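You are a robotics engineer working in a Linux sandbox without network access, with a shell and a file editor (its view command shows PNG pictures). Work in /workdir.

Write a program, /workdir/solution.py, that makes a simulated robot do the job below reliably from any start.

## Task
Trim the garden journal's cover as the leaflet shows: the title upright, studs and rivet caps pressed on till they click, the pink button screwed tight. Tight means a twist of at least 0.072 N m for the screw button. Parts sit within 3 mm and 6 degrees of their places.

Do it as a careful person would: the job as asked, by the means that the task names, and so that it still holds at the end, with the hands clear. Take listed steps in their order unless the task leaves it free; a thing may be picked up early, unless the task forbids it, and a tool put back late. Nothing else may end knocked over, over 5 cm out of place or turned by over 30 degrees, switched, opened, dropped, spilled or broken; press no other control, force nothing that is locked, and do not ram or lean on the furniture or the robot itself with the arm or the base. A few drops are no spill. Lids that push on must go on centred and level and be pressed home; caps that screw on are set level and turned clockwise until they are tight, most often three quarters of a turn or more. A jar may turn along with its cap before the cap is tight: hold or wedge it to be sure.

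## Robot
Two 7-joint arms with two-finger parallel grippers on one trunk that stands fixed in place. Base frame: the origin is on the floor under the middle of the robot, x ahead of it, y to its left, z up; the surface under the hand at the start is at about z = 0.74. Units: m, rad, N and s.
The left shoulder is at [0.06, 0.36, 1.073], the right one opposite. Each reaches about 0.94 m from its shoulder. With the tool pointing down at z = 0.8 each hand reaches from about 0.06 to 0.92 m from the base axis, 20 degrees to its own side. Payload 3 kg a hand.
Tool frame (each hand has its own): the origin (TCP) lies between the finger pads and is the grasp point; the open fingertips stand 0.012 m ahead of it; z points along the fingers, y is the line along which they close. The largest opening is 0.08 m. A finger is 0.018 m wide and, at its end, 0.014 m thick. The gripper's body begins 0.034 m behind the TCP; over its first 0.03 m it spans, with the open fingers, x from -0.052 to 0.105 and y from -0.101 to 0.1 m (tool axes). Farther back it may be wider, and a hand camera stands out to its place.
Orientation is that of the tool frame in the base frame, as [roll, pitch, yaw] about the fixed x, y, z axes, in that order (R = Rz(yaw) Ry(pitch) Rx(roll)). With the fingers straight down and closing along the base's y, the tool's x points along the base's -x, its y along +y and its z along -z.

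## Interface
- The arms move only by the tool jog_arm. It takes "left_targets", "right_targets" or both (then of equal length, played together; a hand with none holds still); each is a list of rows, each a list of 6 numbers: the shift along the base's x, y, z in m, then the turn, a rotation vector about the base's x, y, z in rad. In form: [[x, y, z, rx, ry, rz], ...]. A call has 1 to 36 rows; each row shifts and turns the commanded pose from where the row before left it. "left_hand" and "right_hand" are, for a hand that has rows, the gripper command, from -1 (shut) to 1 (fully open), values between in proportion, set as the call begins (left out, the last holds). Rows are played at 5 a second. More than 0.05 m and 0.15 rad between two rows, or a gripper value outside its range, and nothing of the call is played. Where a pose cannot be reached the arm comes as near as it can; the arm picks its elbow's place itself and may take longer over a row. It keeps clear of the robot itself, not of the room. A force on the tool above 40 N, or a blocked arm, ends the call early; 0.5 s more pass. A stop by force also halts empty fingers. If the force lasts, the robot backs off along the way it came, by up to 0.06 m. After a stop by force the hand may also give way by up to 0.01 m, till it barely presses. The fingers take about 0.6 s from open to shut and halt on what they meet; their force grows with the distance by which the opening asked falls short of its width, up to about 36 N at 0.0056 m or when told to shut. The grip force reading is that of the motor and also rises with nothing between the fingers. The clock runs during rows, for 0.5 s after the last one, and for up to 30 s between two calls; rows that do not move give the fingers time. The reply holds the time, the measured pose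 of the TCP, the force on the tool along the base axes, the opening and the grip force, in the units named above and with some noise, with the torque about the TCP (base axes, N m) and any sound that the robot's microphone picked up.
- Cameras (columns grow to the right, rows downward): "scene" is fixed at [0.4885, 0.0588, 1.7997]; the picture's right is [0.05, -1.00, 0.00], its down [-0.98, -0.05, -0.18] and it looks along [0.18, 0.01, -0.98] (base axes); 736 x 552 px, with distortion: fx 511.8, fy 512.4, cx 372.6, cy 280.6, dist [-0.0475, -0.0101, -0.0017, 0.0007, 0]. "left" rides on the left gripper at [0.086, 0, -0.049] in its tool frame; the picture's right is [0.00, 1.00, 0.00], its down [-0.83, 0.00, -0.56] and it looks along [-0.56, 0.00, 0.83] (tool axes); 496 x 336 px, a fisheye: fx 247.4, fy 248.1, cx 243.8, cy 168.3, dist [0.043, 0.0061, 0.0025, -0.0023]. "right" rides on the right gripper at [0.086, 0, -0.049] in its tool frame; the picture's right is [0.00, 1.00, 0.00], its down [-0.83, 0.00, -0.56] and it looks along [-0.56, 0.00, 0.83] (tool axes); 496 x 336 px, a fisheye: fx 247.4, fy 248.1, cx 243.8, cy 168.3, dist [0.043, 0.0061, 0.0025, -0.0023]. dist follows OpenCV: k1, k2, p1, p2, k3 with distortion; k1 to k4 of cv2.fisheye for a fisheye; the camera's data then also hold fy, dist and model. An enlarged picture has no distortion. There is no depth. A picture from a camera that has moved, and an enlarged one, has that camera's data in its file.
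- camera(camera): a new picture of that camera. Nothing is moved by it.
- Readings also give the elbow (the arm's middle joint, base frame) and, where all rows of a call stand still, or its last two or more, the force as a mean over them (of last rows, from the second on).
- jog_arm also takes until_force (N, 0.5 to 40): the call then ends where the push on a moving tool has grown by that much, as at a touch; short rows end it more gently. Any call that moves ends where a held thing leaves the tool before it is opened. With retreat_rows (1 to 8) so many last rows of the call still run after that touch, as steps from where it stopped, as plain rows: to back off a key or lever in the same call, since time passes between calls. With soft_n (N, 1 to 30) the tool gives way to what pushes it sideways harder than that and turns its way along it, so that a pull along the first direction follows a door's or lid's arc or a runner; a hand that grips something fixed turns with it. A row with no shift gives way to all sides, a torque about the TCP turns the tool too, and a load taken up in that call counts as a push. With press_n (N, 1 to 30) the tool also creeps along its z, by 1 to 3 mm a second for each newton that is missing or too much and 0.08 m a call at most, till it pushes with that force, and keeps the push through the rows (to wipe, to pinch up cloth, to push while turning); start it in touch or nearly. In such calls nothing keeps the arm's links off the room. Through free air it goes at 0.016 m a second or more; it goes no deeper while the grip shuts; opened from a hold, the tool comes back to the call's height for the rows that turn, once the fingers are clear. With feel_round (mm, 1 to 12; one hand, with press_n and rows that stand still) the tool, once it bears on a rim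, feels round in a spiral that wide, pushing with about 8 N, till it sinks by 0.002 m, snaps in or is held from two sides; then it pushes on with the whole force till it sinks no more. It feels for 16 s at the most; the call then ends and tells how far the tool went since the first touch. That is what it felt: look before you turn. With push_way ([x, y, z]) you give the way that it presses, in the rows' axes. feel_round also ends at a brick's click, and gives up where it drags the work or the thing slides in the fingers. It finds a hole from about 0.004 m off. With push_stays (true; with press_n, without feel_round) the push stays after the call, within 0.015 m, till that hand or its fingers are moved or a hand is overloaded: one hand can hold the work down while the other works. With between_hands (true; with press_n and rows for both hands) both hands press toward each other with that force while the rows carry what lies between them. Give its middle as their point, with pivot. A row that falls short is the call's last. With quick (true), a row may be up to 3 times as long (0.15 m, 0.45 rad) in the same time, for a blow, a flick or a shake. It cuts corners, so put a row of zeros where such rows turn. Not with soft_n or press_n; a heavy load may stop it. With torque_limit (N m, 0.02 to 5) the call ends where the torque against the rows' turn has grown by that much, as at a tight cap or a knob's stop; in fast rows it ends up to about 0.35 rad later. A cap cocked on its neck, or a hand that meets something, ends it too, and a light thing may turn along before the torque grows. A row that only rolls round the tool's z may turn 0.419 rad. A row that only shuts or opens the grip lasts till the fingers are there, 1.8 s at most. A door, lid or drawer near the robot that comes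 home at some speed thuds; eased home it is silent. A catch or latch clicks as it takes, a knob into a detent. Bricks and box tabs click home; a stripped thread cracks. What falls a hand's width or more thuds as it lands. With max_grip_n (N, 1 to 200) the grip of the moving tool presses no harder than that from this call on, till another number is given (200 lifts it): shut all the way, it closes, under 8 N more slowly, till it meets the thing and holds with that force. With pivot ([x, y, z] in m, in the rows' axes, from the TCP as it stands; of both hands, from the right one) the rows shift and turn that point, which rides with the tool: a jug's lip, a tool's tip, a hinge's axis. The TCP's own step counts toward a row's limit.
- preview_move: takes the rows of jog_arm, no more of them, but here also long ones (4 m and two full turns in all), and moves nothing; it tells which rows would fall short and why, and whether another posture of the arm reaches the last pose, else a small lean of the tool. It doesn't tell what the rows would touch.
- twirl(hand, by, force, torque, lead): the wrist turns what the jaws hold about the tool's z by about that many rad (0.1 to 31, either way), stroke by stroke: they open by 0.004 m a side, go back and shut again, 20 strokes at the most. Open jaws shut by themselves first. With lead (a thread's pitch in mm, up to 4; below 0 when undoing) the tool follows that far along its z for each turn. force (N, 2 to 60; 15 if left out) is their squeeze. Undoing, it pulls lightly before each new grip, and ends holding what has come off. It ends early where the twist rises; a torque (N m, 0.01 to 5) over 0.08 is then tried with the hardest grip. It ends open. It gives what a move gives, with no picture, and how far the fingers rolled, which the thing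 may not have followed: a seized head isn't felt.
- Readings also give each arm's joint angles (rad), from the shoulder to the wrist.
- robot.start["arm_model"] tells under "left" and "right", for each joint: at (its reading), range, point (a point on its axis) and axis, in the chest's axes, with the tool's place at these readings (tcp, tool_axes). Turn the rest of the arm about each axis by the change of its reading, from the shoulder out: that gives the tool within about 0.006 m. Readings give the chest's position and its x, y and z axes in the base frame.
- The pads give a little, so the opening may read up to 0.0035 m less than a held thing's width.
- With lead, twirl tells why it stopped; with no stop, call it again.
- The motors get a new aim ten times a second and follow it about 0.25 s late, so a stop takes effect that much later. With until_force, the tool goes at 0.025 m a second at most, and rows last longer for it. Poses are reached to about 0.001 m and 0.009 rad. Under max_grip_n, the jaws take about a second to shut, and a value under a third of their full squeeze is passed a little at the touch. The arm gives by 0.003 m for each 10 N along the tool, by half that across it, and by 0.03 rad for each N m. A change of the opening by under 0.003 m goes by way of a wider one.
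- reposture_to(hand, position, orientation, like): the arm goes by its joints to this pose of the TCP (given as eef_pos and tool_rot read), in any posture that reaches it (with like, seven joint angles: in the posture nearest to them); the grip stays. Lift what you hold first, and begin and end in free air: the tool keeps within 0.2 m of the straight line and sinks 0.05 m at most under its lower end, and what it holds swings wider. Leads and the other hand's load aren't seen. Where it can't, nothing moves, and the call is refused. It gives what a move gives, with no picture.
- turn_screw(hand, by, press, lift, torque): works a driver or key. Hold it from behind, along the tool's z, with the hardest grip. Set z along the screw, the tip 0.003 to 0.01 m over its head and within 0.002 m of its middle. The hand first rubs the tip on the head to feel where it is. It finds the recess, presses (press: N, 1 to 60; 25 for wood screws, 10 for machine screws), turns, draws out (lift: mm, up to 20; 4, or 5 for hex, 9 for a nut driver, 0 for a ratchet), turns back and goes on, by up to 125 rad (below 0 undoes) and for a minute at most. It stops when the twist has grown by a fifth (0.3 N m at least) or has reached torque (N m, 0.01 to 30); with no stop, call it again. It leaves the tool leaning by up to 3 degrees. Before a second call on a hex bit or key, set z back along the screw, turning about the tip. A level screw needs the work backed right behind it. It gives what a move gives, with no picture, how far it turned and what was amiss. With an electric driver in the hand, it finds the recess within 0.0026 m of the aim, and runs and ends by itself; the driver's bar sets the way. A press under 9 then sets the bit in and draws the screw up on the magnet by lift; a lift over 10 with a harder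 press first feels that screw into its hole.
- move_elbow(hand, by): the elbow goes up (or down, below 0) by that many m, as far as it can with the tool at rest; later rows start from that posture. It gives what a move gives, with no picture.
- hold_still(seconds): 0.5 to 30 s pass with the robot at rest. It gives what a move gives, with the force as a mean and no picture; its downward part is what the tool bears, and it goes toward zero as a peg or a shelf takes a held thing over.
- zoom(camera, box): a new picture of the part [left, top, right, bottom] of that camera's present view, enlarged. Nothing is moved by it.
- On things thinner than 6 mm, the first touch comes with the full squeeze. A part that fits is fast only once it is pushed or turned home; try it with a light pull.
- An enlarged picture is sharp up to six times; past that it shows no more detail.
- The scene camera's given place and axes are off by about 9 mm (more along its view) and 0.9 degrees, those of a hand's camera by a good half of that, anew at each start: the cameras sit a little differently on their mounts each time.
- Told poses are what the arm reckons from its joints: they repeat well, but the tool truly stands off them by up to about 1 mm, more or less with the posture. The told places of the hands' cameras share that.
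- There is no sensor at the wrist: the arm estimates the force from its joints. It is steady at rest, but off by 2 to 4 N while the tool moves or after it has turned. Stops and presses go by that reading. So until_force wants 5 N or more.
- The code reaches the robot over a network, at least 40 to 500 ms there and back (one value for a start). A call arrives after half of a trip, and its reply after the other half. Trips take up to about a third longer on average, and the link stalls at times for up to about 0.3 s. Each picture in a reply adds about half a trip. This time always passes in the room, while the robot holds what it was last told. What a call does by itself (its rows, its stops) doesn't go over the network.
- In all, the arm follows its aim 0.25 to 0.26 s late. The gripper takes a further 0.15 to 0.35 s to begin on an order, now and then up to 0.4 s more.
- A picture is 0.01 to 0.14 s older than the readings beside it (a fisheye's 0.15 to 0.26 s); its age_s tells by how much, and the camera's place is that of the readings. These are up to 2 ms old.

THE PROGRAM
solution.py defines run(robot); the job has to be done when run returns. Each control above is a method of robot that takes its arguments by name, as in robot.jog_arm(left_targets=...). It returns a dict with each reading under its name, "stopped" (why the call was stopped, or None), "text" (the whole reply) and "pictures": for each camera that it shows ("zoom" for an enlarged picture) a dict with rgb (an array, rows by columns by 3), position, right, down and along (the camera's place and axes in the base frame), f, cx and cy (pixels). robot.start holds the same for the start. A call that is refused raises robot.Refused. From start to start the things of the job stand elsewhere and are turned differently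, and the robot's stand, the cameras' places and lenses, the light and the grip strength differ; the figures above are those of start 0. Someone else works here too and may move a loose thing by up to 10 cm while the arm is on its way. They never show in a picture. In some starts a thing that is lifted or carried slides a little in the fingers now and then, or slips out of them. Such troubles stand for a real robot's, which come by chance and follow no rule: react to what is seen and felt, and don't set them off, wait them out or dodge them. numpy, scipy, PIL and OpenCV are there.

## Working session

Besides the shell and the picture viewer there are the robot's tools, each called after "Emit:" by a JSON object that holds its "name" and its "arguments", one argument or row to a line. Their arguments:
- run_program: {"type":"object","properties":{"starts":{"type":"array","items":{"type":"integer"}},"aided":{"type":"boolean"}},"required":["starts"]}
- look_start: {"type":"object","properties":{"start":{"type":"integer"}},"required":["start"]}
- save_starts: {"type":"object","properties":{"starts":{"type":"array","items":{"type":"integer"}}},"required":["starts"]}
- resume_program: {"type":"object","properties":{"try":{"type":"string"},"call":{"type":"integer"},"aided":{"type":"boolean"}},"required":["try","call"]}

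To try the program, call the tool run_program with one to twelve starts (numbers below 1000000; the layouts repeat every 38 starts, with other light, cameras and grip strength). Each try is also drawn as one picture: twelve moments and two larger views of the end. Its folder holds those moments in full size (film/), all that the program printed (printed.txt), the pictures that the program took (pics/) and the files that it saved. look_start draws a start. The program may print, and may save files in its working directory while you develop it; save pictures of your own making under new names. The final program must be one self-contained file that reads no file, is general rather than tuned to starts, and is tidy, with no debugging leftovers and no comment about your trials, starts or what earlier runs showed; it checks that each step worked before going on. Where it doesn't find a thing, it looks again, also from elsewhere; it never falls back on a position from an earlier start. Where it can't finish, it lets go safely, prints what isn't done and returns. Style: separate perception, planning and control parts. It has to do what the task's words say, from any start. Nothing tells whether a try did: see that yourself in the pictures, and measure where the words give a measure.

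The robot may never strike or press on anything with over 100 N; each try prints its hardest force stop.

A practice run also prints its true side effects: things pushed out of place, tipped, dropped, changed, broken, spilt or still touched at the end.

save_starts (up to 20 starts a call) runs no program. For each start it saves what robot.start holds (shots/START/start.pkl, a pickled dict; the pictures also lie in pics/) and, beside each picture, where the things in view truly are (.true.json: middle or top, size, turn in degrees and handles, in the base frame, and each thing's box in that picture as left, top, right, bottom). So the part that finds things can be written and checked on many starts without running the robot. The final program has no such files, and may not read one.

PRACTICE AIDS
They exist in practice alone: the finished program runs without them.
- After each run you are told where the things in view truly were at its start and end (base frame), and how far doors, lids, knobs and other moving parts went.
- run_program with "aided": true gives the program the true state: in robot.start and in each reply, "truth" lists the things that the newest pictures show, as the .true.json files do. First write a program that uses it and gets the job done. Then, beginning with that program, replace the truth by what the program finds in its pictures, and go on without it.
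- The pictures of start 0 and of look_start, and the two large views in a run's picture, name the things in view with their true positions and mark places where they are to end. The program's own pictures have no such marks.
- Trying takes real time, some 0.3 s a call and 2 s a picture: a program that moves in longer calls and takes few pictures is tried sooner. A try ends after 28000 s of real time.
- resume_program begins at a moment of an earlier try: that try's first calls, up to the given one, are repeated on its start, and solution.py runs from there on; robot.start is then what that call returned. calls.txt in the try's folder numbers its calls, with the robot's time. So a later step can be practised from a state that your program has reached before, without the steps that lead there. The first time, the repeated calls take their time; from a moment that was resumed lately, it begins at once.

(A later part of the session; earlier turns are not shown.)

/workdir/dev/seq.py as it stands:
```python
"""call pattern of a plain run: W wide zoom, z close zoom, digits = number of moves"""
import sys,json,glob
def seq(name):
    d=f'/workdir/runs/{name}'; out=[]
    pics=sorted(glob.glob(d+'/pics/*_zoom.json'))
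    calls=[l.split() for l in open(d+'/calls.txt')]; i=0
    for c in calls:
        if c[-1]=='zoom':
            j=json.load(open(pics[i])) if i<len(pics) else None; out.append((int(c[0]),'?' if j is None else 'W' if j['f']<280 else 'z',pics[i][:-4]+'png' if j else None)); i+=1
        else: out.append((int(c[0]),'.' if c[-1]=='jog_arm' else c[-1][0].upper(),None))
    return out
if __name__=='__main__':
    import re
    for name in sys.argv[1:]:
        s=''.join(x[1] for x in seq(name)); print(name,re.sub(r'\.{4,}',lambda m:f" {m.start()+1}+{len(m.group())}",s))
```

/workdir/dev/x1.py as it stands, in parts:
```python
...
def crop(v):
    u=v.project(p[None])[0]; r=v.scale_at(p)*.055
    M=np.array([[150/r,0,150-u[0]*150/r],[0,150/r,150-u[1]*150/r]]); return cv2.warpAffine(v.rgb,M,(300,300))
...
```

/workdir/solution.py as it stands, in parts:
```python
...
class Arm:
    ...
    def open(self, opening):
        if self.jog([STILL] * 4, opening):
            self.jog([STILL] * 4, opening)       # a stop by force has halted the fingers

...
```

Emit:
{"name": "run_program", "arguments": {
  "starts": [392,393,394,395,396,397,398,399,400,401,402,403]
}}

```text
start 392: the program ran to its end; ended at 934 s after 369 calls; force stops 0; side effects: none; picture: runs/054_start392/film.png
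truly, at the start (base frame, m): title card middle [0.662, 0.298, 0.758], turned -53.0 degrees; label frame middle [0.61, 0.259, 0.759], turned -53.0 degrees; lace rosette middle [0.531, 0.243, 0.759], turned -53.0 degrees; copper bezel middle [0.582, 0.177, 0.76], turned -53.0 degrees; key charm middle [0.738, -0.268, 0.759], turned -114.0 degrees; corner stud middle [0.667, -0.174, 0.746], turned -97.0 degrees; corner stud middle [0.597, -0.322, 0.746], turned 130.0 degrees; corner stud middle [0.653, -0.427, 0.746], turned -125.0 degrees; corner stud middle [0.832, -0.074, 0.746], turned 150.0 degrees; rivet cap middle [0.577, -0.241, 0.745], turned 63.0 degrees; rivet cap middle [0.5, -0.113, 0.745], turned 128.0 degrees; rivet cap middle [0.723, -0.17, 0.745], turned -86.0 degrees; screw button middle [0.484, -0.034, 0.748], turned -171.0 degrees; peg board middle [0.604, 0.254, 0.751], turned -53.0 degrees; charm rest middle [0.738, -0.267, 0.751], turned -114.0 degrees; garden journal middle [0.69, 0.0, 0.774], turned -90.0 degrees
truly, at the end (base frame, m): title card middle [0.74, -0.005, 0.783], turned -90.0 degrees; label frame middle [0.74, -0.005, 0.787], turned -90.0 degrees; lace rosette middle [0.681, -0.005, 0.784], turned -30.0 degrees; copper bezel middle [0.681, -0.005, 0.789], turned -72.0 degrees; key charm middle [0.628, -0.006, 0.784], turned -90.0 degrees; corner stud middle [0.607, 0.05, 0.788], turned -77.0 degrees; corner stud middle [0.775, -0.058, 0.788], turned 180.0 degrees; corner stud middle [0.607, -0.058, 0.788], turned -95.0 degrees; corner stud middle [0.775, 0.05, 0.788], turned -139.0 degrees; rivet cap middle [0.74, -0.039, 0.795], turned 75.0 degrees; rivet cap middle [0.74, 0.031, 0.795], turned 148.0 degrees; rivet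 cap middle [0.628, 0.02, 0.792], turned -67.0 degrees; screw button middle [0.681, -0.004, 0.8], turned 171.0 degrees
The cover is trimmed: 7 caps and studs clicked, and the button took 0.11 N m.

start 393: the program ran to its end; ended at 915 s after 361 calls; force stops 0; side effects: none; picture: runs/054_start393/film.png
truly, at the start (base frame, m): title card middle [0.729, 0.445, 0.758], turned -83.0 degrees; label frame middle [0.664, 0.438, 0.759], turned -83.0 degrees; lace rosette middle [0.589, 0.464, 0.759], turned -83.0 degrees; copper bezel middle [0.598, 0.381, 0.76], turned -83.0 degrees; key charm middle [0.704, -0.126, 0.759], turned -70.0 degrees; corner stud middle [0.689, -0.213, 0.746], turned 111.0 degrees; corner stud middle [0.437, 0.054, 0.746], turned -46.0 degrees; corner stud middle [0.463, 0.21, 0.746], turned 5.0 degrees; corner stud middle [0.584, 0.002, 0.746], turned -151.0 degrees; rivet cap middle [0.546, -0.258, 0.745], turned -45.0 degrees; rivet cap middle [0.694, 0.007, 0.745], turned 40.0 degrees; rivet cap middle [0.883, -0.086, 0.745], turned -179.0 degrees; screw button middle [0.761, -0.041, 0.748], turned 136.0 degrees; peg board middle [0.657, 0.437, 0.751], turned -83.0 degrees; garden journal middle [0.69, 0.15, 0.774], turned -90.0 degrees; charm rest middle [0.704, -0.125, 0.751], turned -70.0 degrees
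truly, at the end (base frame, m): title card middle [0.739, 0.145, 0.783], turned -90.0 degrees; label frame middle [0.738, 0.145, 0.787], turned -90.0 degrees; lace rosette middle [0.68, 0.145, 0.784], turned -90.0 degrees; copper bezel middle [0.679, 0.145, 0.789], turned -104.0 degrees; key charm middle [0.627, 0.144, 0.784], turned -90.0 degrees; corner stud middle [0.606, 0.092, 0.788], turned 142.0 degrees; corner stud middle [0.774, 0.092, 0.788], turned -36.0 degrees; corner stud middle [0.774, 0.2, 0.788], turned -26.0 degrees; corner stud middle [0.606, 0.2, 0.788], turned -130.0 degrees; rivet cap middle [0.627, 0.17, 0.792], turned -4.0 degrees; rivet cap middle [0.739, 0.111, 0.795], turned 39.0 degrees; rivet cap middle [0.739, 0.181, 0.795], turned 101.0 degrees; screw button middle [0.68, 0.146, 0.8], turned 104.0 degrees; peg board middle [0.657, 0.437, 0.751], turned -83.0 degrees
The cover is trimmed: 7 caps and studs clicked, and the button took 0.11 N m.

start 394: the program ran to its end; ended at 888 s after 391 calls; force stops 0; side effects: none; picture: runs/054_start394/film.png
truly, at the start (base frame, m): title card middle [0.76, 0.363, 0.758], turned -87.0 degrees; label frame middle [0.695, 0.36, 0.759], turned -87.0 degrees; lace rosette middle [0.621, 0.392, 0.759], turned -87.0 degrees; copper bezel middle [0.625, 0.309, 0.76], turned -87.0 degrees; key charm middle [0.693, -0.019, 0.759], turned -67.0 degrees; corner stud middle [0.481, 0.143, 0.746], turned -163.0 degrees; corner stud middle [0.508, 0.04, 0.746], turned -130.0 degrees; corner stud middle [0.606, -0.032, 0.746], turned 86.0 degrees; corner stud middle [0.634, -0.179, 0.746], turned -28.0 degrees; rivet cap middle [0.55, 0.057, 0.745], turned 83.0 degrees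; rivet cap middle [0.587, -0.267, 0.745], turned 28.0 degrees; rivet cap middle [0.738, -0.128, 0.745], turned 16.0 degrees; screw button middle [0.571, -0.084, 0.748], turned -139.0 degrees; peg board middle [0.687, 0.36, 0.751], turned -87.0 degrees; charm rest middle [0.693, -0.019, 0.751], turned -67.0 degrees; garden journal middle [0.69, 0.15, 0.774], turned -90.0 degrees
truly, at the end (base frame, m): title card middle [0.739, 0.146, 0.783], turned -90.0 degrees; label frame middle [0.738, 0.146, 0.787], turned -90.0 degrees; lace rosette middle [0.679, 0.146, 0.784], turned -90.0 degrees; copper bezel middle [0.68, 0.146, 0.789], turned -97.0 degrees; key charm middle [0.626, 0.144, 0.784], turned -90.0 degrees; corner stud middle [0.774, 0.2, 0.788], turned 167.0 degrees; corner stud middle [0.774, 0.092, 0.788], turned -109.0 degrees; corner stud middle [0.606, 0.2, 0.788], turned 107.0 degrees; corner stud middle [0.606, 0.092, 0.788], turned 2.0 degrees; rivet cap middle [0.739, 0.111, 0.795], turned 124.0 degrees; rivet cap middle [0.739, 0.181, 0.795], turned 77.0 degrees; rivet cap middle [0.627, 0.17, 0.792], turned 76.0 degrees; screw button middle [0.68, 0.146, 0.8], turned -122.0 degrees; peg board middle [0.687, 0.36, 0.751], turned -87.0 degrees
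Setback: stopped in row 10 (right hand): the held thing left the tool; the commanded pose is now the measured one.
Setback: the part did not come up with the fingers.
The cover is trimmed: 7 caps and studs clicked, and the button took 0.11 N m.

start 395: the program ran to its end; ended at 975 s after 383 calls; force stops 0; side effects: none; picture: runs/054_start395/film.png
truly, at the start (base frame, m): title card middle [0.811, 0.348, 0.758], turned -76.0 degrees; label frame middle [0.748, 0.332, 0.759], turned -76.0 degrees; lace rosette middle [0.669, 0.348, 0.759], turned -76.0 degrees; copper bezel middle [0.69, 0.268, 0.76], turned -76.0 degrees; key charm middle [0.788, -0.146, 0.759], turned -116.0 degrees; corner stud middle [0.886, -0.043, 0.746], turned 37.0 degrees; corner stud middle [0.858, -0.171, 0.746], turned -37.0 degrees; corner stud middle [0.633, -0.316, 0.746], turned 51.0 degrees; corner stud middle [0.61, -0.047, 0.746], turned 167.0 degrees; rivet cap middle [0.561, -0.03, 0.745], turned -42.0 degrees; rivet cap middle [0.843, -0.014, 0.745], turned 123.0 degrees; rivet cap middle [0.681, -0.302, 0.745], turned 34.0 degrees; screw button middle [0.692, -0.027, 0.748], turned -120.0 degrees; peg board middle [0.74, 0.33, 0.751], turned -76.0 degrees; charm rest middle [0.788, -0.145, 0.751], turned -116.0 degrees; garden journal middle [0.74, 0.1, 0.774], turned -90.0 degrees
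truly, at the end (base frame, m): title card middle [0.789, 0.096, 0.783], turned -90.0 degrees; label frame middle [0.789, 0.096, 0.787], turned -91.0 degrees; lace rosette middle [0.731, 0.096, 0.784], turned -60.0 degrees; copper bezel middle [0.73, 0.096, 0.789], turned -96.0 degrees; key charm middle [0.677, 0.095, 0.784], turned -90.0 degrees; corner stud middle [0.825, 0.043, 0.788], turned -34.0 degrees; corner stud middle [0.657, 0.151, 0.788], turned 33.0 degrees; corner stud middle [0.657, 0.043, 0.788], turned 81.0 degrees; corner stud middle [0.825, 0.151, 0.788], turned -123.0 degrees; rivet cap middle [0.79, 0.062, 0.795], turned -23.0 degrees; rivet cap middle [0.79, 0.132, 0.795], turned 100.0 degrees; rivet cap middle [0.678, 0.121, 0.792], turned 55.0 degrees; screw button middle [0.731, 0.097, 0.8], turned -123.0 degrees
The cover is trimmed: 7 caps and studs clicked, and the button took 0.11 N m.

start 396: the program ran to its end; ended at 864 s after 364 calls; force stops 0; side effects: none; picture: runs/054_start396/film.png
truly, at the start (base frame, m): title card middle [0.672, 0.29, 0.758], turned -94.0 degrees; label frame middle [0.607, 0.295, 0.759], turned -94.0 degrees; lace rosette middle [0.537, 0.334, 0.759], turned -94.0 degrees; copper bezel middle [0.532, 0.251, 0.76], turned -94.0 degrees; key charm middle [0.748, -0.176, 0.759], turned -119.0 degrees; corner stud middle [0.437, -0.108, 0.746], turned 161.0 degrees; corner stud middle [0.694, -0.091, 0.746], turned -117.0 degrees; corner stud middle [0.788, -0.088, 0.746], turned 31.0 degrees; corner stud middle [0.787, -0.354, 0.746], turned -116.0 degrees; rivet cap middle [0.678, -0.375, 0.745], turned -64.0 degrees; rivet cap middle [0.487, -0.247, 0.745], turned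 -141.0 degrees; rivet cap middle [0.486, -0.001, 0.745], turned 137.0 degrees; screw button middle [0.547, -0.157, 0.748], turned 137.0 degrees; peg board middle [0.599, 0.295, 0.751], turned -94.0 degrees; charm rest middle [0.748, -0.175, 0.751], turned -119.0 degrees; garden journal middle [0.69, 0.05, 0.774], turned -90.0 degrees
truly, at the end (base frame, m): title card middle [0.739, 0.046, 0.783], turned -90.0 degrees; label frame middle [0.739, 0.045, 0.787], turned -90.0 degrees; lace rosette middle [0.681, 0.046, 0.784], turned -90.0 degrees; copper bezel middle [0.68, 0.045, 0.789], turned -105.0 degrees; key charm middle [0.627, 0.044, 0.784], turned -90.0 degrees; corner stud middle [0.606, 0.1, 0.788], turned 170.0 degrees; corner stud middle [0.774, 0.1, 0.788], turned -137.0 degrees; corner stud middle [0.774, -0.008, 0.788], turned -27.0 degrees; corner stud middle [0.606, -0.008, 0.788], turned -86.0 degrees; rivet cap middle [0.739, 0.011, 0.795], turned -34.0 degrees; rivet cap middle [0.627, 0.07, 0.792], turned -121.0 degrees; rivet cap middle [0.739, 0.081, 0.795], turned 156.0 degrees; screw button middle [0.68, 0.046, 0.8], turned 139.0 degrees; peg board middle [0.599, 0.295, 0.751], turned -94.0 degrees
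The cover is trimmed: 7 caps and studs clicked, and the button took 0.11 N m.

start 397: the program ran to its end; ended at 984 s after 371 calls; force stops 0; side effects: none; picture: runs/054_start397/film.png
truly, at the start (base frame, m): title card middle [0.771, 0.285, 0.758], turned -88.0 degrees; label frame middle [0.706, 0.283, 0.759], turned -88.0 degrees; lace rosette middle [0.633, 0.316, 0.759], turned -88.0 degrees; copper bezel middle [0.636, 0.233, 0.76], turned -88.0 degrees; key charm middle [0.81, -0.171, 0.759], turned -113.0 degrees; corner stud middle [0.876, 0.185, 0.746], turned 122.0 degrees; corner stud middle [0.528, 0.082, 0.746], turned -166.0 degrees; corner stud middle [0.586, -0.251, 0.746], turned -86.0 degrees; corner stud middle [0.761, -0.318, 0.746], turned 170.0 degrees; rivet cap middle [0.591, 0.102, 0.745], turned -52.0 degrees; rivet cap middle [0.679, -0.221, 0.745], turned -83.0 degrees; rivet cap middle [0.599, -0.161, 0.745], turned 78.0 degrees; screw button middle [0.885, -0.193, 0.748], turned 140.0 degrees; charm rest middle [0.81, -0.17, 0.751], turned -113.0 degrees; garden journal middle [0.74, 0.05, 0.774], turned -90.0 degrees; peg board middle [0.699, 0.283, 0.751], turned -88.0 degrees
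truly, at the end (base frame, m): title card middle [0.79, 0.045, 0.783], turned -90.0 degrees; label frame middle [0.79, 0.045, 0.787], turned -90.0 degrees; lace rosette middle [0.73, 0.046, 0.784], turned -60.0 degrees; copper bezel middle [0.73, 0.045, 0.789], turned -99.0 degrees; key charm middle [0.677, 0.044, 0.784], turned -90.0 degrees; corner stud middle [0.824, 0.099, 0.788], turned 120.0 degrees; corner stud middle [0.825, -0.009, 0.788], turned -65.0 degrees; corner stud middle [0.656, 0.099, 0.788], turned -65.0 degrees; corner stud middle [0.657, -0.009, 0.788], turned -160.0 degrees; rivet cap middle [0.789, 0.01, 0.795], turned -32.0 degrees; rivet cap middle [0.677, 0.069, 0.792], turned -65.0 degrees; rivet cap middle [0.789, 0.08, 0.795], turned 118.0 degrees; screw button middle [0.73, 0.045, 0.8], turned 77.0 degrees
The cover is trimmed: 7 caps and studs clicked, and the button took 0.11 N m.

start 398: the program ran to its end; ended at 998 s after 387 calls; force stops 0; side effects: none; picture: runs/054_start398/film.png
truly, at the start (base frame, m): title card middle [0.637, 0.348, 0.758], turned -58.0 degrees; label frame middle [0.582, 0.313, 0.759], turned -58.0 degrees; lace rosette middle [0.502, 0.305, 0.759], turned -58.0 degrees; copper bezel middle [0.546, 0.234, 0.76], turned -58.0 degrees; key charm middle [0.81, -0.09, 0.759], turned -117.0 degrees; corner stud middle [0.746, -0.215, 0.746], turned -14.0 degrees; corner stud middle [0.646, -0.156, 0.746], turned -45.0 degrees; corner stud middle [0.473, -0.14, 0.746], turned -55.0 degrees; corner stud middle [0.819, -0.274, 0.746], turned -130.0 degrees; rivet cap middle [0.563, -0.113, 0.745], turned -162.0 degrees; rivet cap middle [0.728, -0.135, 0.745], turned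 85.0 degrees; rivet cap middle [0.906, -0.167, 0.745], turned -55.0 degrees; screw button middle [0.546, -0.044, 0.748], turned -154.0 degrees; peg board middle [0.576, 0.309, 0.751], turned -58.0 degrees; garden journal middle [0.69, 0.05, 0.774], turned -90.0 degrees; charm rest middle [0.811, -0.089, 0.751], turned -117.0 degrees
truly, at the end (base frame, m): title card middle [0.739, 0.047, 0.783], turned -90.0 degrees; label frame middle [0.74, 0.047, 0.787], turned -90.0 degrees; lace rosette middle [0.682, 0.047, 0.784], turned -30.0 degrees; copper bezel middle [0.681, 0.046, 0.789], turned -69.0 degrees; key charm middle [0.628, 0.045, 0.784], turned -90.0 degrees; corner stud middle [0.607, 0.101, 0.788], turned 7.0 degrees; corner stud middle [0.775, 0.101, 0.788], turned -65.0 degrees; corner stud middle [0.775, -0.007, 0.788], turned -115.0 degrees; corner stud middle [0.607, -0.007, 0.788], turned -100.0 degrees; rivet cap middle [0.628, 0.071, 0.792], turned -153.0 degrees; rivet cap middle [0.74, 0.012, 0.795], turned 95.0 degrees; rivet cap middle [0.74, 0.082, 0.795], turned -145.0 degrees; screw button middle [0.681, 0.047, 0.8], turned -165.0 degrees; peg board middle [0.576, 0.309, 0.751], turned -58.0 degrees
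The cover is trimmed: 7 caps and studs clicked, and the button took 0.11 N m.

start 399: the program ran to its end; ended at 847 s after 356 calls; force stops 0; side effects: none; picture: runs/054_start399/film.png
truly, at the start (base frame, m): title card middle [0.767, 0.333, 0.758], turned -118.0 degrees; label frame middle [0.71, 0.364, 0.759], turned -118.0 degrees; lace rosette middle [0.663, 0.429, 0.759], turned -118.0 degrees; copper bezel middle [0.624, 0.356, 0.76], turned -118.0 degrees; key charm middle [0.77, -0.064, 0.759], turned -69.0 degrees; corner stud middle [0.545, 0.327, 0.746], turned -42.0 degrees; corner stud middle [0.481, -0.097, 0.746], turned -88.0 degrees; corner stud middle [0.549, -0.034, 0.746], turned -143.0 degrees; corner stud middle [0.607, -0.055, 0.746], turned -68.0 degrees; rivet cap middle [0.652, -0.041, 0.745], turned 30.0 degrees; rivet cap middle [0.515, 0.207, 0.745], turned 67.0 degrees; rivet cap middle [0.61, -0.251, 0.745], turned 67.0 degrees; screw button middle [0.709, -0.085, 0.748], turned 175.0 degrees; peg board middle [0.703, 0.367, 0.751], turned -118.0 degrees; charm rest middle [0.77, -0.063, 0.751], turned -69.0 degrees; garden journal middle [0.69, 0.1, 0.774], turned -90.0 degrees
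truly, at the end (base frame, m): title card middle [0.74, 0.096, 0.783], turned -90.0 degrees; label frame middle [0.739, 0.096, 0.787], turned -90.0 degrees; lace rosette middle [0.681, 0.095, 0.784], turned -120.0 degrees; copper bezel middle [0.681, 0.095, 0.789], turned -138.0 degrees; key charm middle [0.628, 0.094, 0.784], turned -90.0 degrees; corner stud middle [0.775, 0.042, 0.788], turned -63.0 degrees; corner stud middle [0.607, 0.042, 0.788], turned -87.0 degrees; corner stud middle [0.775, 0.15, 0.788], turned -168.0 degrees; corner stud middle [0.607, 0.15, 0.788], turned -57.0 degrees; rivet cap middle [0.74, 0.061, 0.795], turned 40.0 degrees; rivet cap middle [0.74, 0.131, 0.795], turned 65.0 degrees; rivet cap middle [0.628, 0.12, 0.792], turned 98.0 degrees; screw button middle [0.681, 0.096, 0.8], turned 176.0 degrees
Setback: the part did not come up with the fingers.
The cover is trimmed: 7 caps and studs clicked, and the button took 0.11 N m.

start 400: the program ran to its end; ended at 982 s after 407 calls; force stops 0; side effects: none; picture: runs/054_start400/film.png
truly, at the start (base frame, m): title card middle [0.677, 0.306, 0.758], turned -83.0 degrees; label frame middle [0.612, 0.298, 0.759], turned -83.0 degrees; lace rosette middle [0.536, 0.323, 0.759], turned -83.0 degrees; copper bezel middle [0.547, 0.241, 0.76], turned -83.0 degrees; key charm middle [0.816, -0.081, 0.759], turned -94.0 degrees; corner stud middle [0.747, -0.072, 0.746], turned -133.0 degrees; corner stud middle [0.837, -0.233, 0.746], turned -178.0 degrees; corner stud middle [0.765, -0.23, 0.746], turned 121.0 degrees; corner stud middle [0.616, -0.241, 0.746], turned -47.0 degrees; rivet cap middle [0.797, 0.235, 0.745], turned -130.0 degrees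; rivet cap middle [0.407, -0.161, 0.745], turned 72.0 degrees; rivet cap middle [0.519, -0.044, 0.745], turned -91.0 degrees; screw button middle [0.698, -0.112, 0.748], turned -19.0 degrees; peg board middle [0.605, 0.297, 0.751], turned -83.0 degrees; garden journal middle [0.69, 0.1, 0.774], turned -90.0 degrees; charm rest middle [0.817, -0.081, 0.751], turned -94.0 degrees
truly, at the end (base frame, m): title card middle [0.739, 0.096, 0.783], turned -90.0 degrees; label frame middle [0.739, 0.096, 0.787], turned -90.0 degrees; lace rosette middle [0.681, 0.096, 0.784], turned -60.0 degrees; copper bezel middle [0.68, 0.095, 0.789], turned -93.0 degrees; key charm middle [0.626, 0.094, 0.784], turned -90.0 degrees; corner stud middle [0.774, 0.15, 0.788], turned -164.0 degrees; corner stud middle [0.606, 0.15, 0.788], turned -110.0 degrees; corner stud middle [0.774, 0.042, 0.788], turned -108.0 degrees; corner stud middle [0.606, 0.042, 0.788], turned -27.0 degrees; rivet cap middle [0.739, 0.131, 0.795], turned -140.0 degrees; rivet cap middle [0.627, 0.12, 0.792], turned 82.0 degrees; rivet cap middle [0.739, 0.061, 0.795], turned -71.0 degrees; screw button middle [0.68, 0.096, 0.8], turned -14.0 degrees; peg board middle [0.605, 0.297, 0.751], turned -83.0 degrees
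Setback: the part does not lie in the fingers as it should.
Setback: the part did not come up with the fingers.
The cover is trimmed: 7 caps and studs clicked, and the button took 0.11 N m.

start 401: the program ran to its end; ended at 1000 s after 426 calls; force stops 0; side effects: none; picture: runs/054_start401/film.png
truly, at the start (base frame, m): title card middle [0.654, 0.201, 0.758], turned -105.0 degrees; label frame middle [0.592, 0.218, 0.759], turned -105.0 degrees; lace rosette middle [0.531, 0.271, 0.759], turned -105.0 degrees; copper bezel middle [0.51, 0.19, 0.76], turned -105.0 degrees; key charm middle [0.825, -0.244, 0.759], turned -67.0 degrees; corner stud middle [0.652, -0.336, 0.746], turned 73.0 degrees; corner stud middle [0.566, -0.18, 0.746], turned -78.0 degrees; corner stud middle [0.512, -0.182, 0.746], turned 165.0 degrees; corner stud middle [0.725, -0.211, 0.746], turned -127.0 degrees; rivet cap middle [0.579, -0.247, 0.745], turned 39.0 degrees; rivet cap middle [0.81, -0.333, 0.745], turned 86.0 degrees; rivet cap middle [0.806, -0.126, 0.745], turned -13.0 degrees; screw button middle [0.513, -0.27, 0.748], turned 5.0 degrees; peg board middle [0.584, 0.22, 0.751], turned -105.0 degrees; garden journal middle [0.69, 0.0, 0.774], turned -90.0 degrees; leaflet middle [0.948, 0.06, 0.873], turned -86.0 degrees
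truly, at the end (base frame, m): title card middle [0.74, -0.004, 0.783], turned -90.0 degrees; label frame middle [0.74, -0.004, 0.787], turned -90.0 degrees; lace rosette middle [0.681, -0.004, 0.784], turned -90.0 degrees; copper bezel middle [0.681, -0.005, 0.789], turned -124.0 degrees; key charm middle [0.628, -0.006, 0.784], turned -90.0 degrees; corner stud middle [0.775, 0.05, 0.788], turned 90.0 degrees; corner stud middle [0.607, 0.05, 0.788], turned -81.0 degrees; corner stud middle [0.775, -0.058, 0.788], turned -164.0 degrees; corner stud middle [0.607, -0.058, 0.788], turned -117.0 degrees; rivet cap middle [0.628, 0.02, 0.792], turned 59.0 degrees; rivet cap middle [0.74, -0.039, 0.795], turned 102.0 degrees; rivet cap middle [0.74, 0.031, 0.795], turned 67.0 degrees; screw button middle [0.681, -0.004, 0.8], turned 8.0 degrees
Setback: stopped in row 11 (left hand): the held thing left the tool; the commanded pose is now the measured one.
Setback: stopped in row 13 (right hand): the held thing left the tool; the commanded pose is now the measured one.
Setback: stopped in row 9 (right hand): the held thing left the tool; the commanded pose is now the measured one.
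Setback: the part did not come up with the fingers.
The cover is trimmed: 7 caps and studs clicked, and the button took 0.11 N m.

start 402: the program ran to its end; ended at 988 s after 363 calls; force stops 0; side effects: none; picture: runs/054_start402/film.png
truly, at the start (base frame, m): title card middle [0.725, 0.325, 0.758], turned -58.0 degrees; label frame middle [0.67, 0.29, 0.759], turned -58.0 degrees; lace rosette middle [0.59, 0.281, 0.759], turned -58.0 degrees; copper bezel middle [0.635, 0.211, 0.76], turned -58.0 degrees; key charm middle [0.736, -0.254, 0.759], turned -95.0 degrees; corner stud middle [0.601, -0.142, 0.746], turned 132.0 degrees; corner stud middle [0.536, -0.249, 0.746], turned 145.0 degrees; corner stud middle [0.846, -0.276, 0.746], turned -1.0 degrees; corner stud middle [0.671, -0.321, 0.746], turned 78.0 degrees; rivet cap middle [0.539, 0.061, 0.745], turned 159.0 degrees; rivet cap middle [0.811, -0.16, 0.745], turned 120.0 degrees; rivet cap middle [0.718, -0.142, 0.745], turned -55.0 degrees; screw button middle [0.517, -0.331, 0.748], turned 136.0 degrees; charm rest middle [0.736, -0.254, 0.751], turned -95.0 degrees; peg board middle [0.663, 0.286, 0.751], turned -58.0 degrees; garden journal middle [0.69, 0.0, 0.774], turned -90.0 degrees
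truly, at the end (base frame, m): title card middle [0.74, -0.005, 0.783], turned -90.0 degrees; label frame middle [0.74, -0.005, 0.787], turned -90.0 degrees; lace rosette middle [0.681, -0.005, 0.784], turned -30.0 degrees; copper bezel middle [0.681, -0.004, 0.789], turned -73.0 degrees; key charm middle [0.627, -0.006, 0.784], turned -90.0 degrees; corner stud middle [0.775, -0.058, 0.788], turned 165.0 degrees; corner stud middle [0.607, 0.049, 0.788], turned 165.0 degrees; corner stud middle [0.775, 0.05, 0.788], turned 9.0 degrees; corner stud middle [0.607, -0.059, 0.788], turned 98.0 degrees; rivet cap middle [0.74, 0.031, 0.795], turned 139.0 degrees; rivet cap middle [0.74, -0.039, 0.795], turned 171.0 degrees; rivet cap middle [0.628, 0.019, 0.792], turned -35.0 degrees; screw button middle [0.681, -0.004, 0.8], turned 146.0 degrees
The cover is trimmed: 7 caps and studs clicked, and the button took 0.11 N m.

start 403: the program ran to its end; ended at 1061 s after 360 calls; force stops 0; side effects: none; picture: runs/054_start403/film.png
truly, at the start (base frame, m): title card middle [0.67, 0.335, 0.758], turned -106.0 degrees; label frame middle [0.608, 0.353, 0.759], turned -106.0 degrees; lace rosette middle [0.549, 0.407, 0.759], turned -106.0 degrees; copper bezel middle [0.525, 0.327, 0.76], turned -106.0 degrees; key charm middle [0.692, -0.14, 0.759], turned -98.0 degrees; corner stud middle [0.481, 0.177, 0.746], turned -56.0 degrees; corner stud middle [0.439, -0.044, 0.746], turned 67.0 degrees; corner stud middle [0.748, -0.1, 0.746], turned -59.0 degrees; corner stud middle [0.811, -0.128, 0.746], turned 101.0 degrees; rivet cap middle [0.578, -0.159, 0.745], turned 75.0 degrees; rivet cap middle [0.511, 0.018, 0.745], turned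 -179.0 degrees; rivet cap middle [0.557, -0.265, 0.745], turned 95.0 degrees; screw button middle [0.747, -0.05, 0.748], turned -165.0 degrees; charm rest middle [0.692, -0.139, 0.751], turned -98.0 degrees; peg board middle [0.601, 0.356, 0.751], turned -106.0 degrees; garden journal middle [0.69, 0.1, 0.774], turned -90.0 degrees
truly, at the end (base frame, m): title card middle [0.74, 0.095, 0.783], turned -90.0 degrees; label frame middle [0.739, 0.095, 0.787], turned -90.0 degrees; lace rosette middle [0.681, 0.096, 0.784], turned -90.0 degrees; copper bezel middle [0.68, 0.095, 0.789], turned -127.0 degrees; key charm middle [0.627, 0.094, 0.784], turned -90.0 degrees; corner stud middle [0.774, 0.042, 0.788], turned -56.0 degrees; corner stud middle [0.774, 0.15, 0.788], turned 57.0 degrees; corner stud middle [0.606, 0.15, 0.788], turned -29.0 degrees; corner stud middle [0.606, 0.042, 0.788], turned 172.0 degrees; rivet cap middle [0.739, 0.061, 0.795], turned 97.0 degrees; rivet cap middle [0.739, 0.131, 0.795], turned -162.0 degrees; rivet cap middle [0.627, 0.12, 0.792], turned 123.0 degrees; screw button middle [0.68, 0.096, 0.8], turned -168.0 degrees; peg board middle [0.601, 0.356, 0.751], turned -106.0 degrees
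Setback: the part did not come up with the fingers.
The cover is trimmed: 7 caps and studs clicked, and the button took 0.11 N m.
```

```bash
cd /workdir && cmp solution.py good_053.py; python3 dev/seq.py 054_start400 | cut -c1-260; python3 - <<'E'
from PIL import Image, ImageDraw
import glob,os
M=Image.new('RGB',(4*400,3*290+200))
for i,s in enumerate(range(392,404)):
    im=Image.open(sorted(glob.glob(f'runs/054_start{s}/film/11_*.png'))[0]).convert('RGB'); w,h=im.size
    c=im.crop((int(w*.3),int(h*.28),int(w*.7),int(h*.74))).resize((400,290),Image.LANCZOS); ImageDraw.Draw(c).text((3,3),str(s),fill=(255,255,0))
    M.paste(c,((i%4)*400,(i//4)*290))
fs=sorted(glob.glob('runs/054_start400/pics/*zoom.png'))[31:39]
for i,f in enumerate(fs): M.paste(Image.open(f).convert('RGB').resize((200,200)),(i*200,870))
M.save('dev/end054.png')
E
```

```text
054_start400 ..W.W.W.z.z.z.z.z..W.W.W.z.z.z.z.z..Wz.z 41+6W.z 50+4z.z.Wz.z 62+8W...z 75+6z.z..Wz.z 90+7W.z..W 103+7Wz.z 114+6W.z 123+4z.z..Wz.z 136+8W.z 147+8R.Wz.z 161+6W.z 170+8Wz.z 182+8W.z 193+8Wz.z 205+8W..z 217+6z.z.Wz.z 231+8W...z 244+7z.z..Wz.z 260+7W.
```

View /workdir/dev/end054.png

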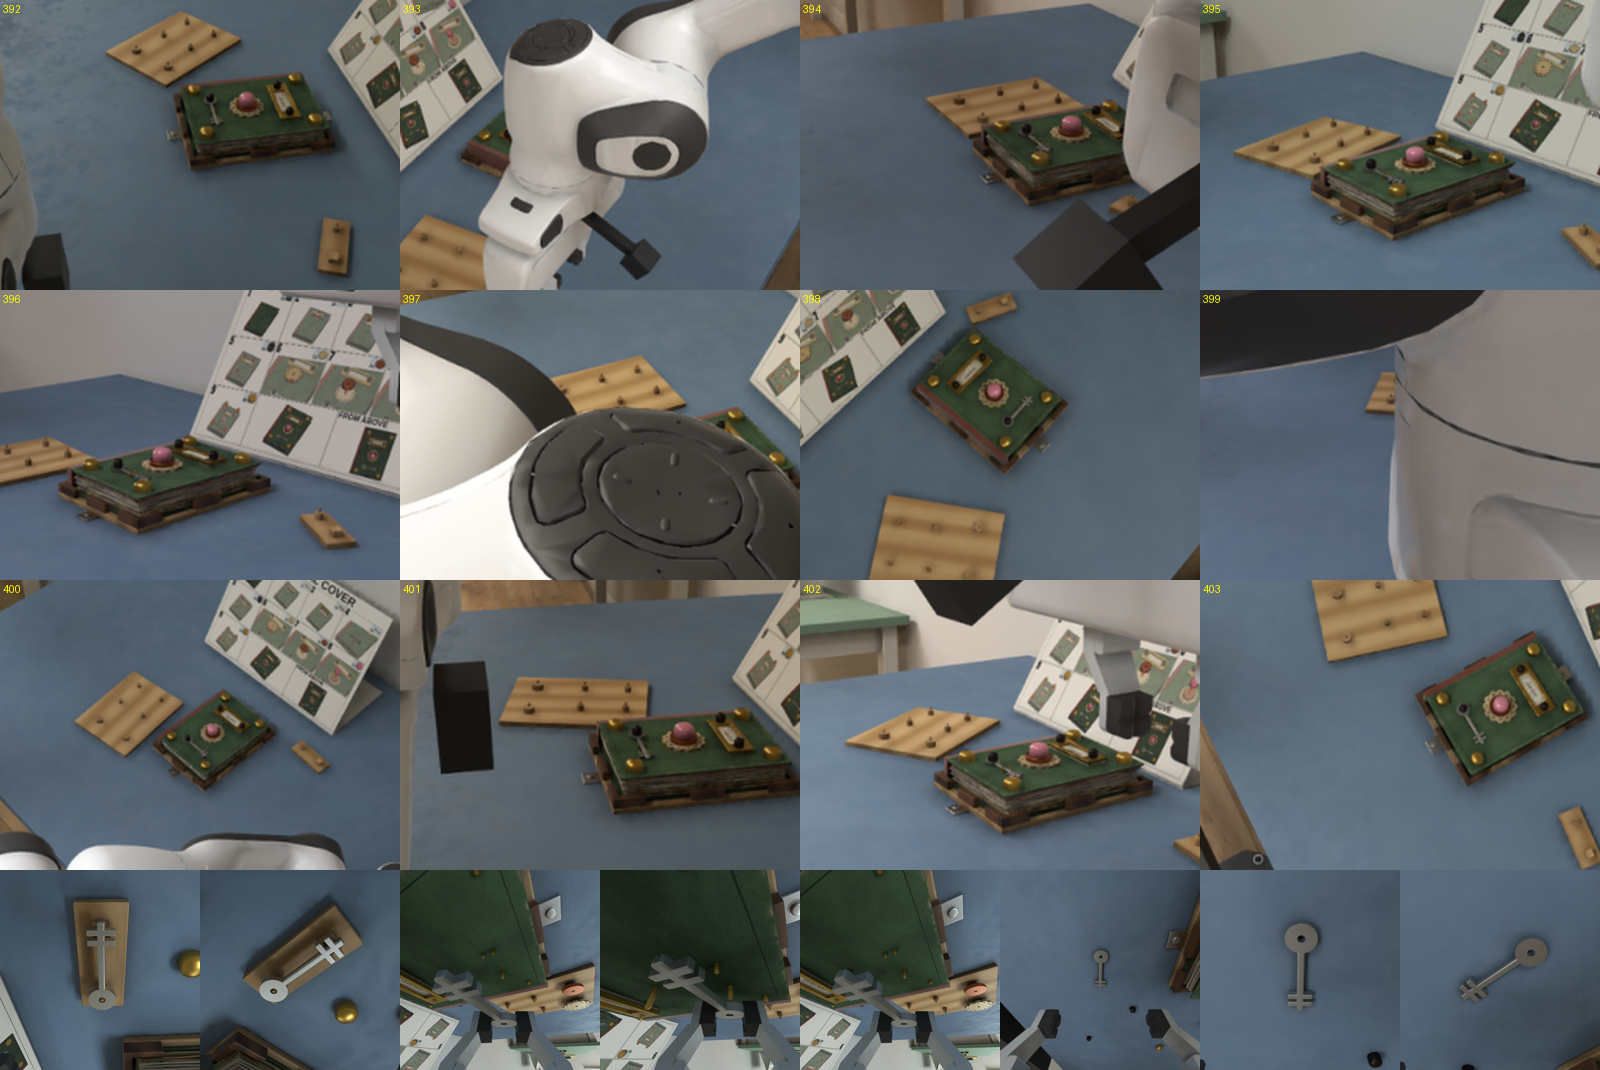

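```bash
cd /workdir && cmp solution.py good_053.py && cmp solution.py runs/054_start403/solution.py && echo "identical to the tried file" && python3 -c "import solution; print(callable(solution.run))" && grep -c -E "pickle|trace\.txt|truth" solution.py; cat runs/054_start*/printed.txt | grep -E "^(Setback|The cover|Not done|Stopped)" | sed -E 's/stopped in row [0-9]+ \((left|right) hand\)/stopped/' | sort | uniq -c
```

```text
identical to the tried file
True
0
      4 Setback: stopped: the held thing left the tool; the commanded pose is now the measured one.
      5 Setback: the part did not come up with the fingers.
      1 Setback: the part does not lie in the fingers as it should.
     12 The cover is trimmed: 7 caps and studs clicked, and the button took 0.11 N m.
```

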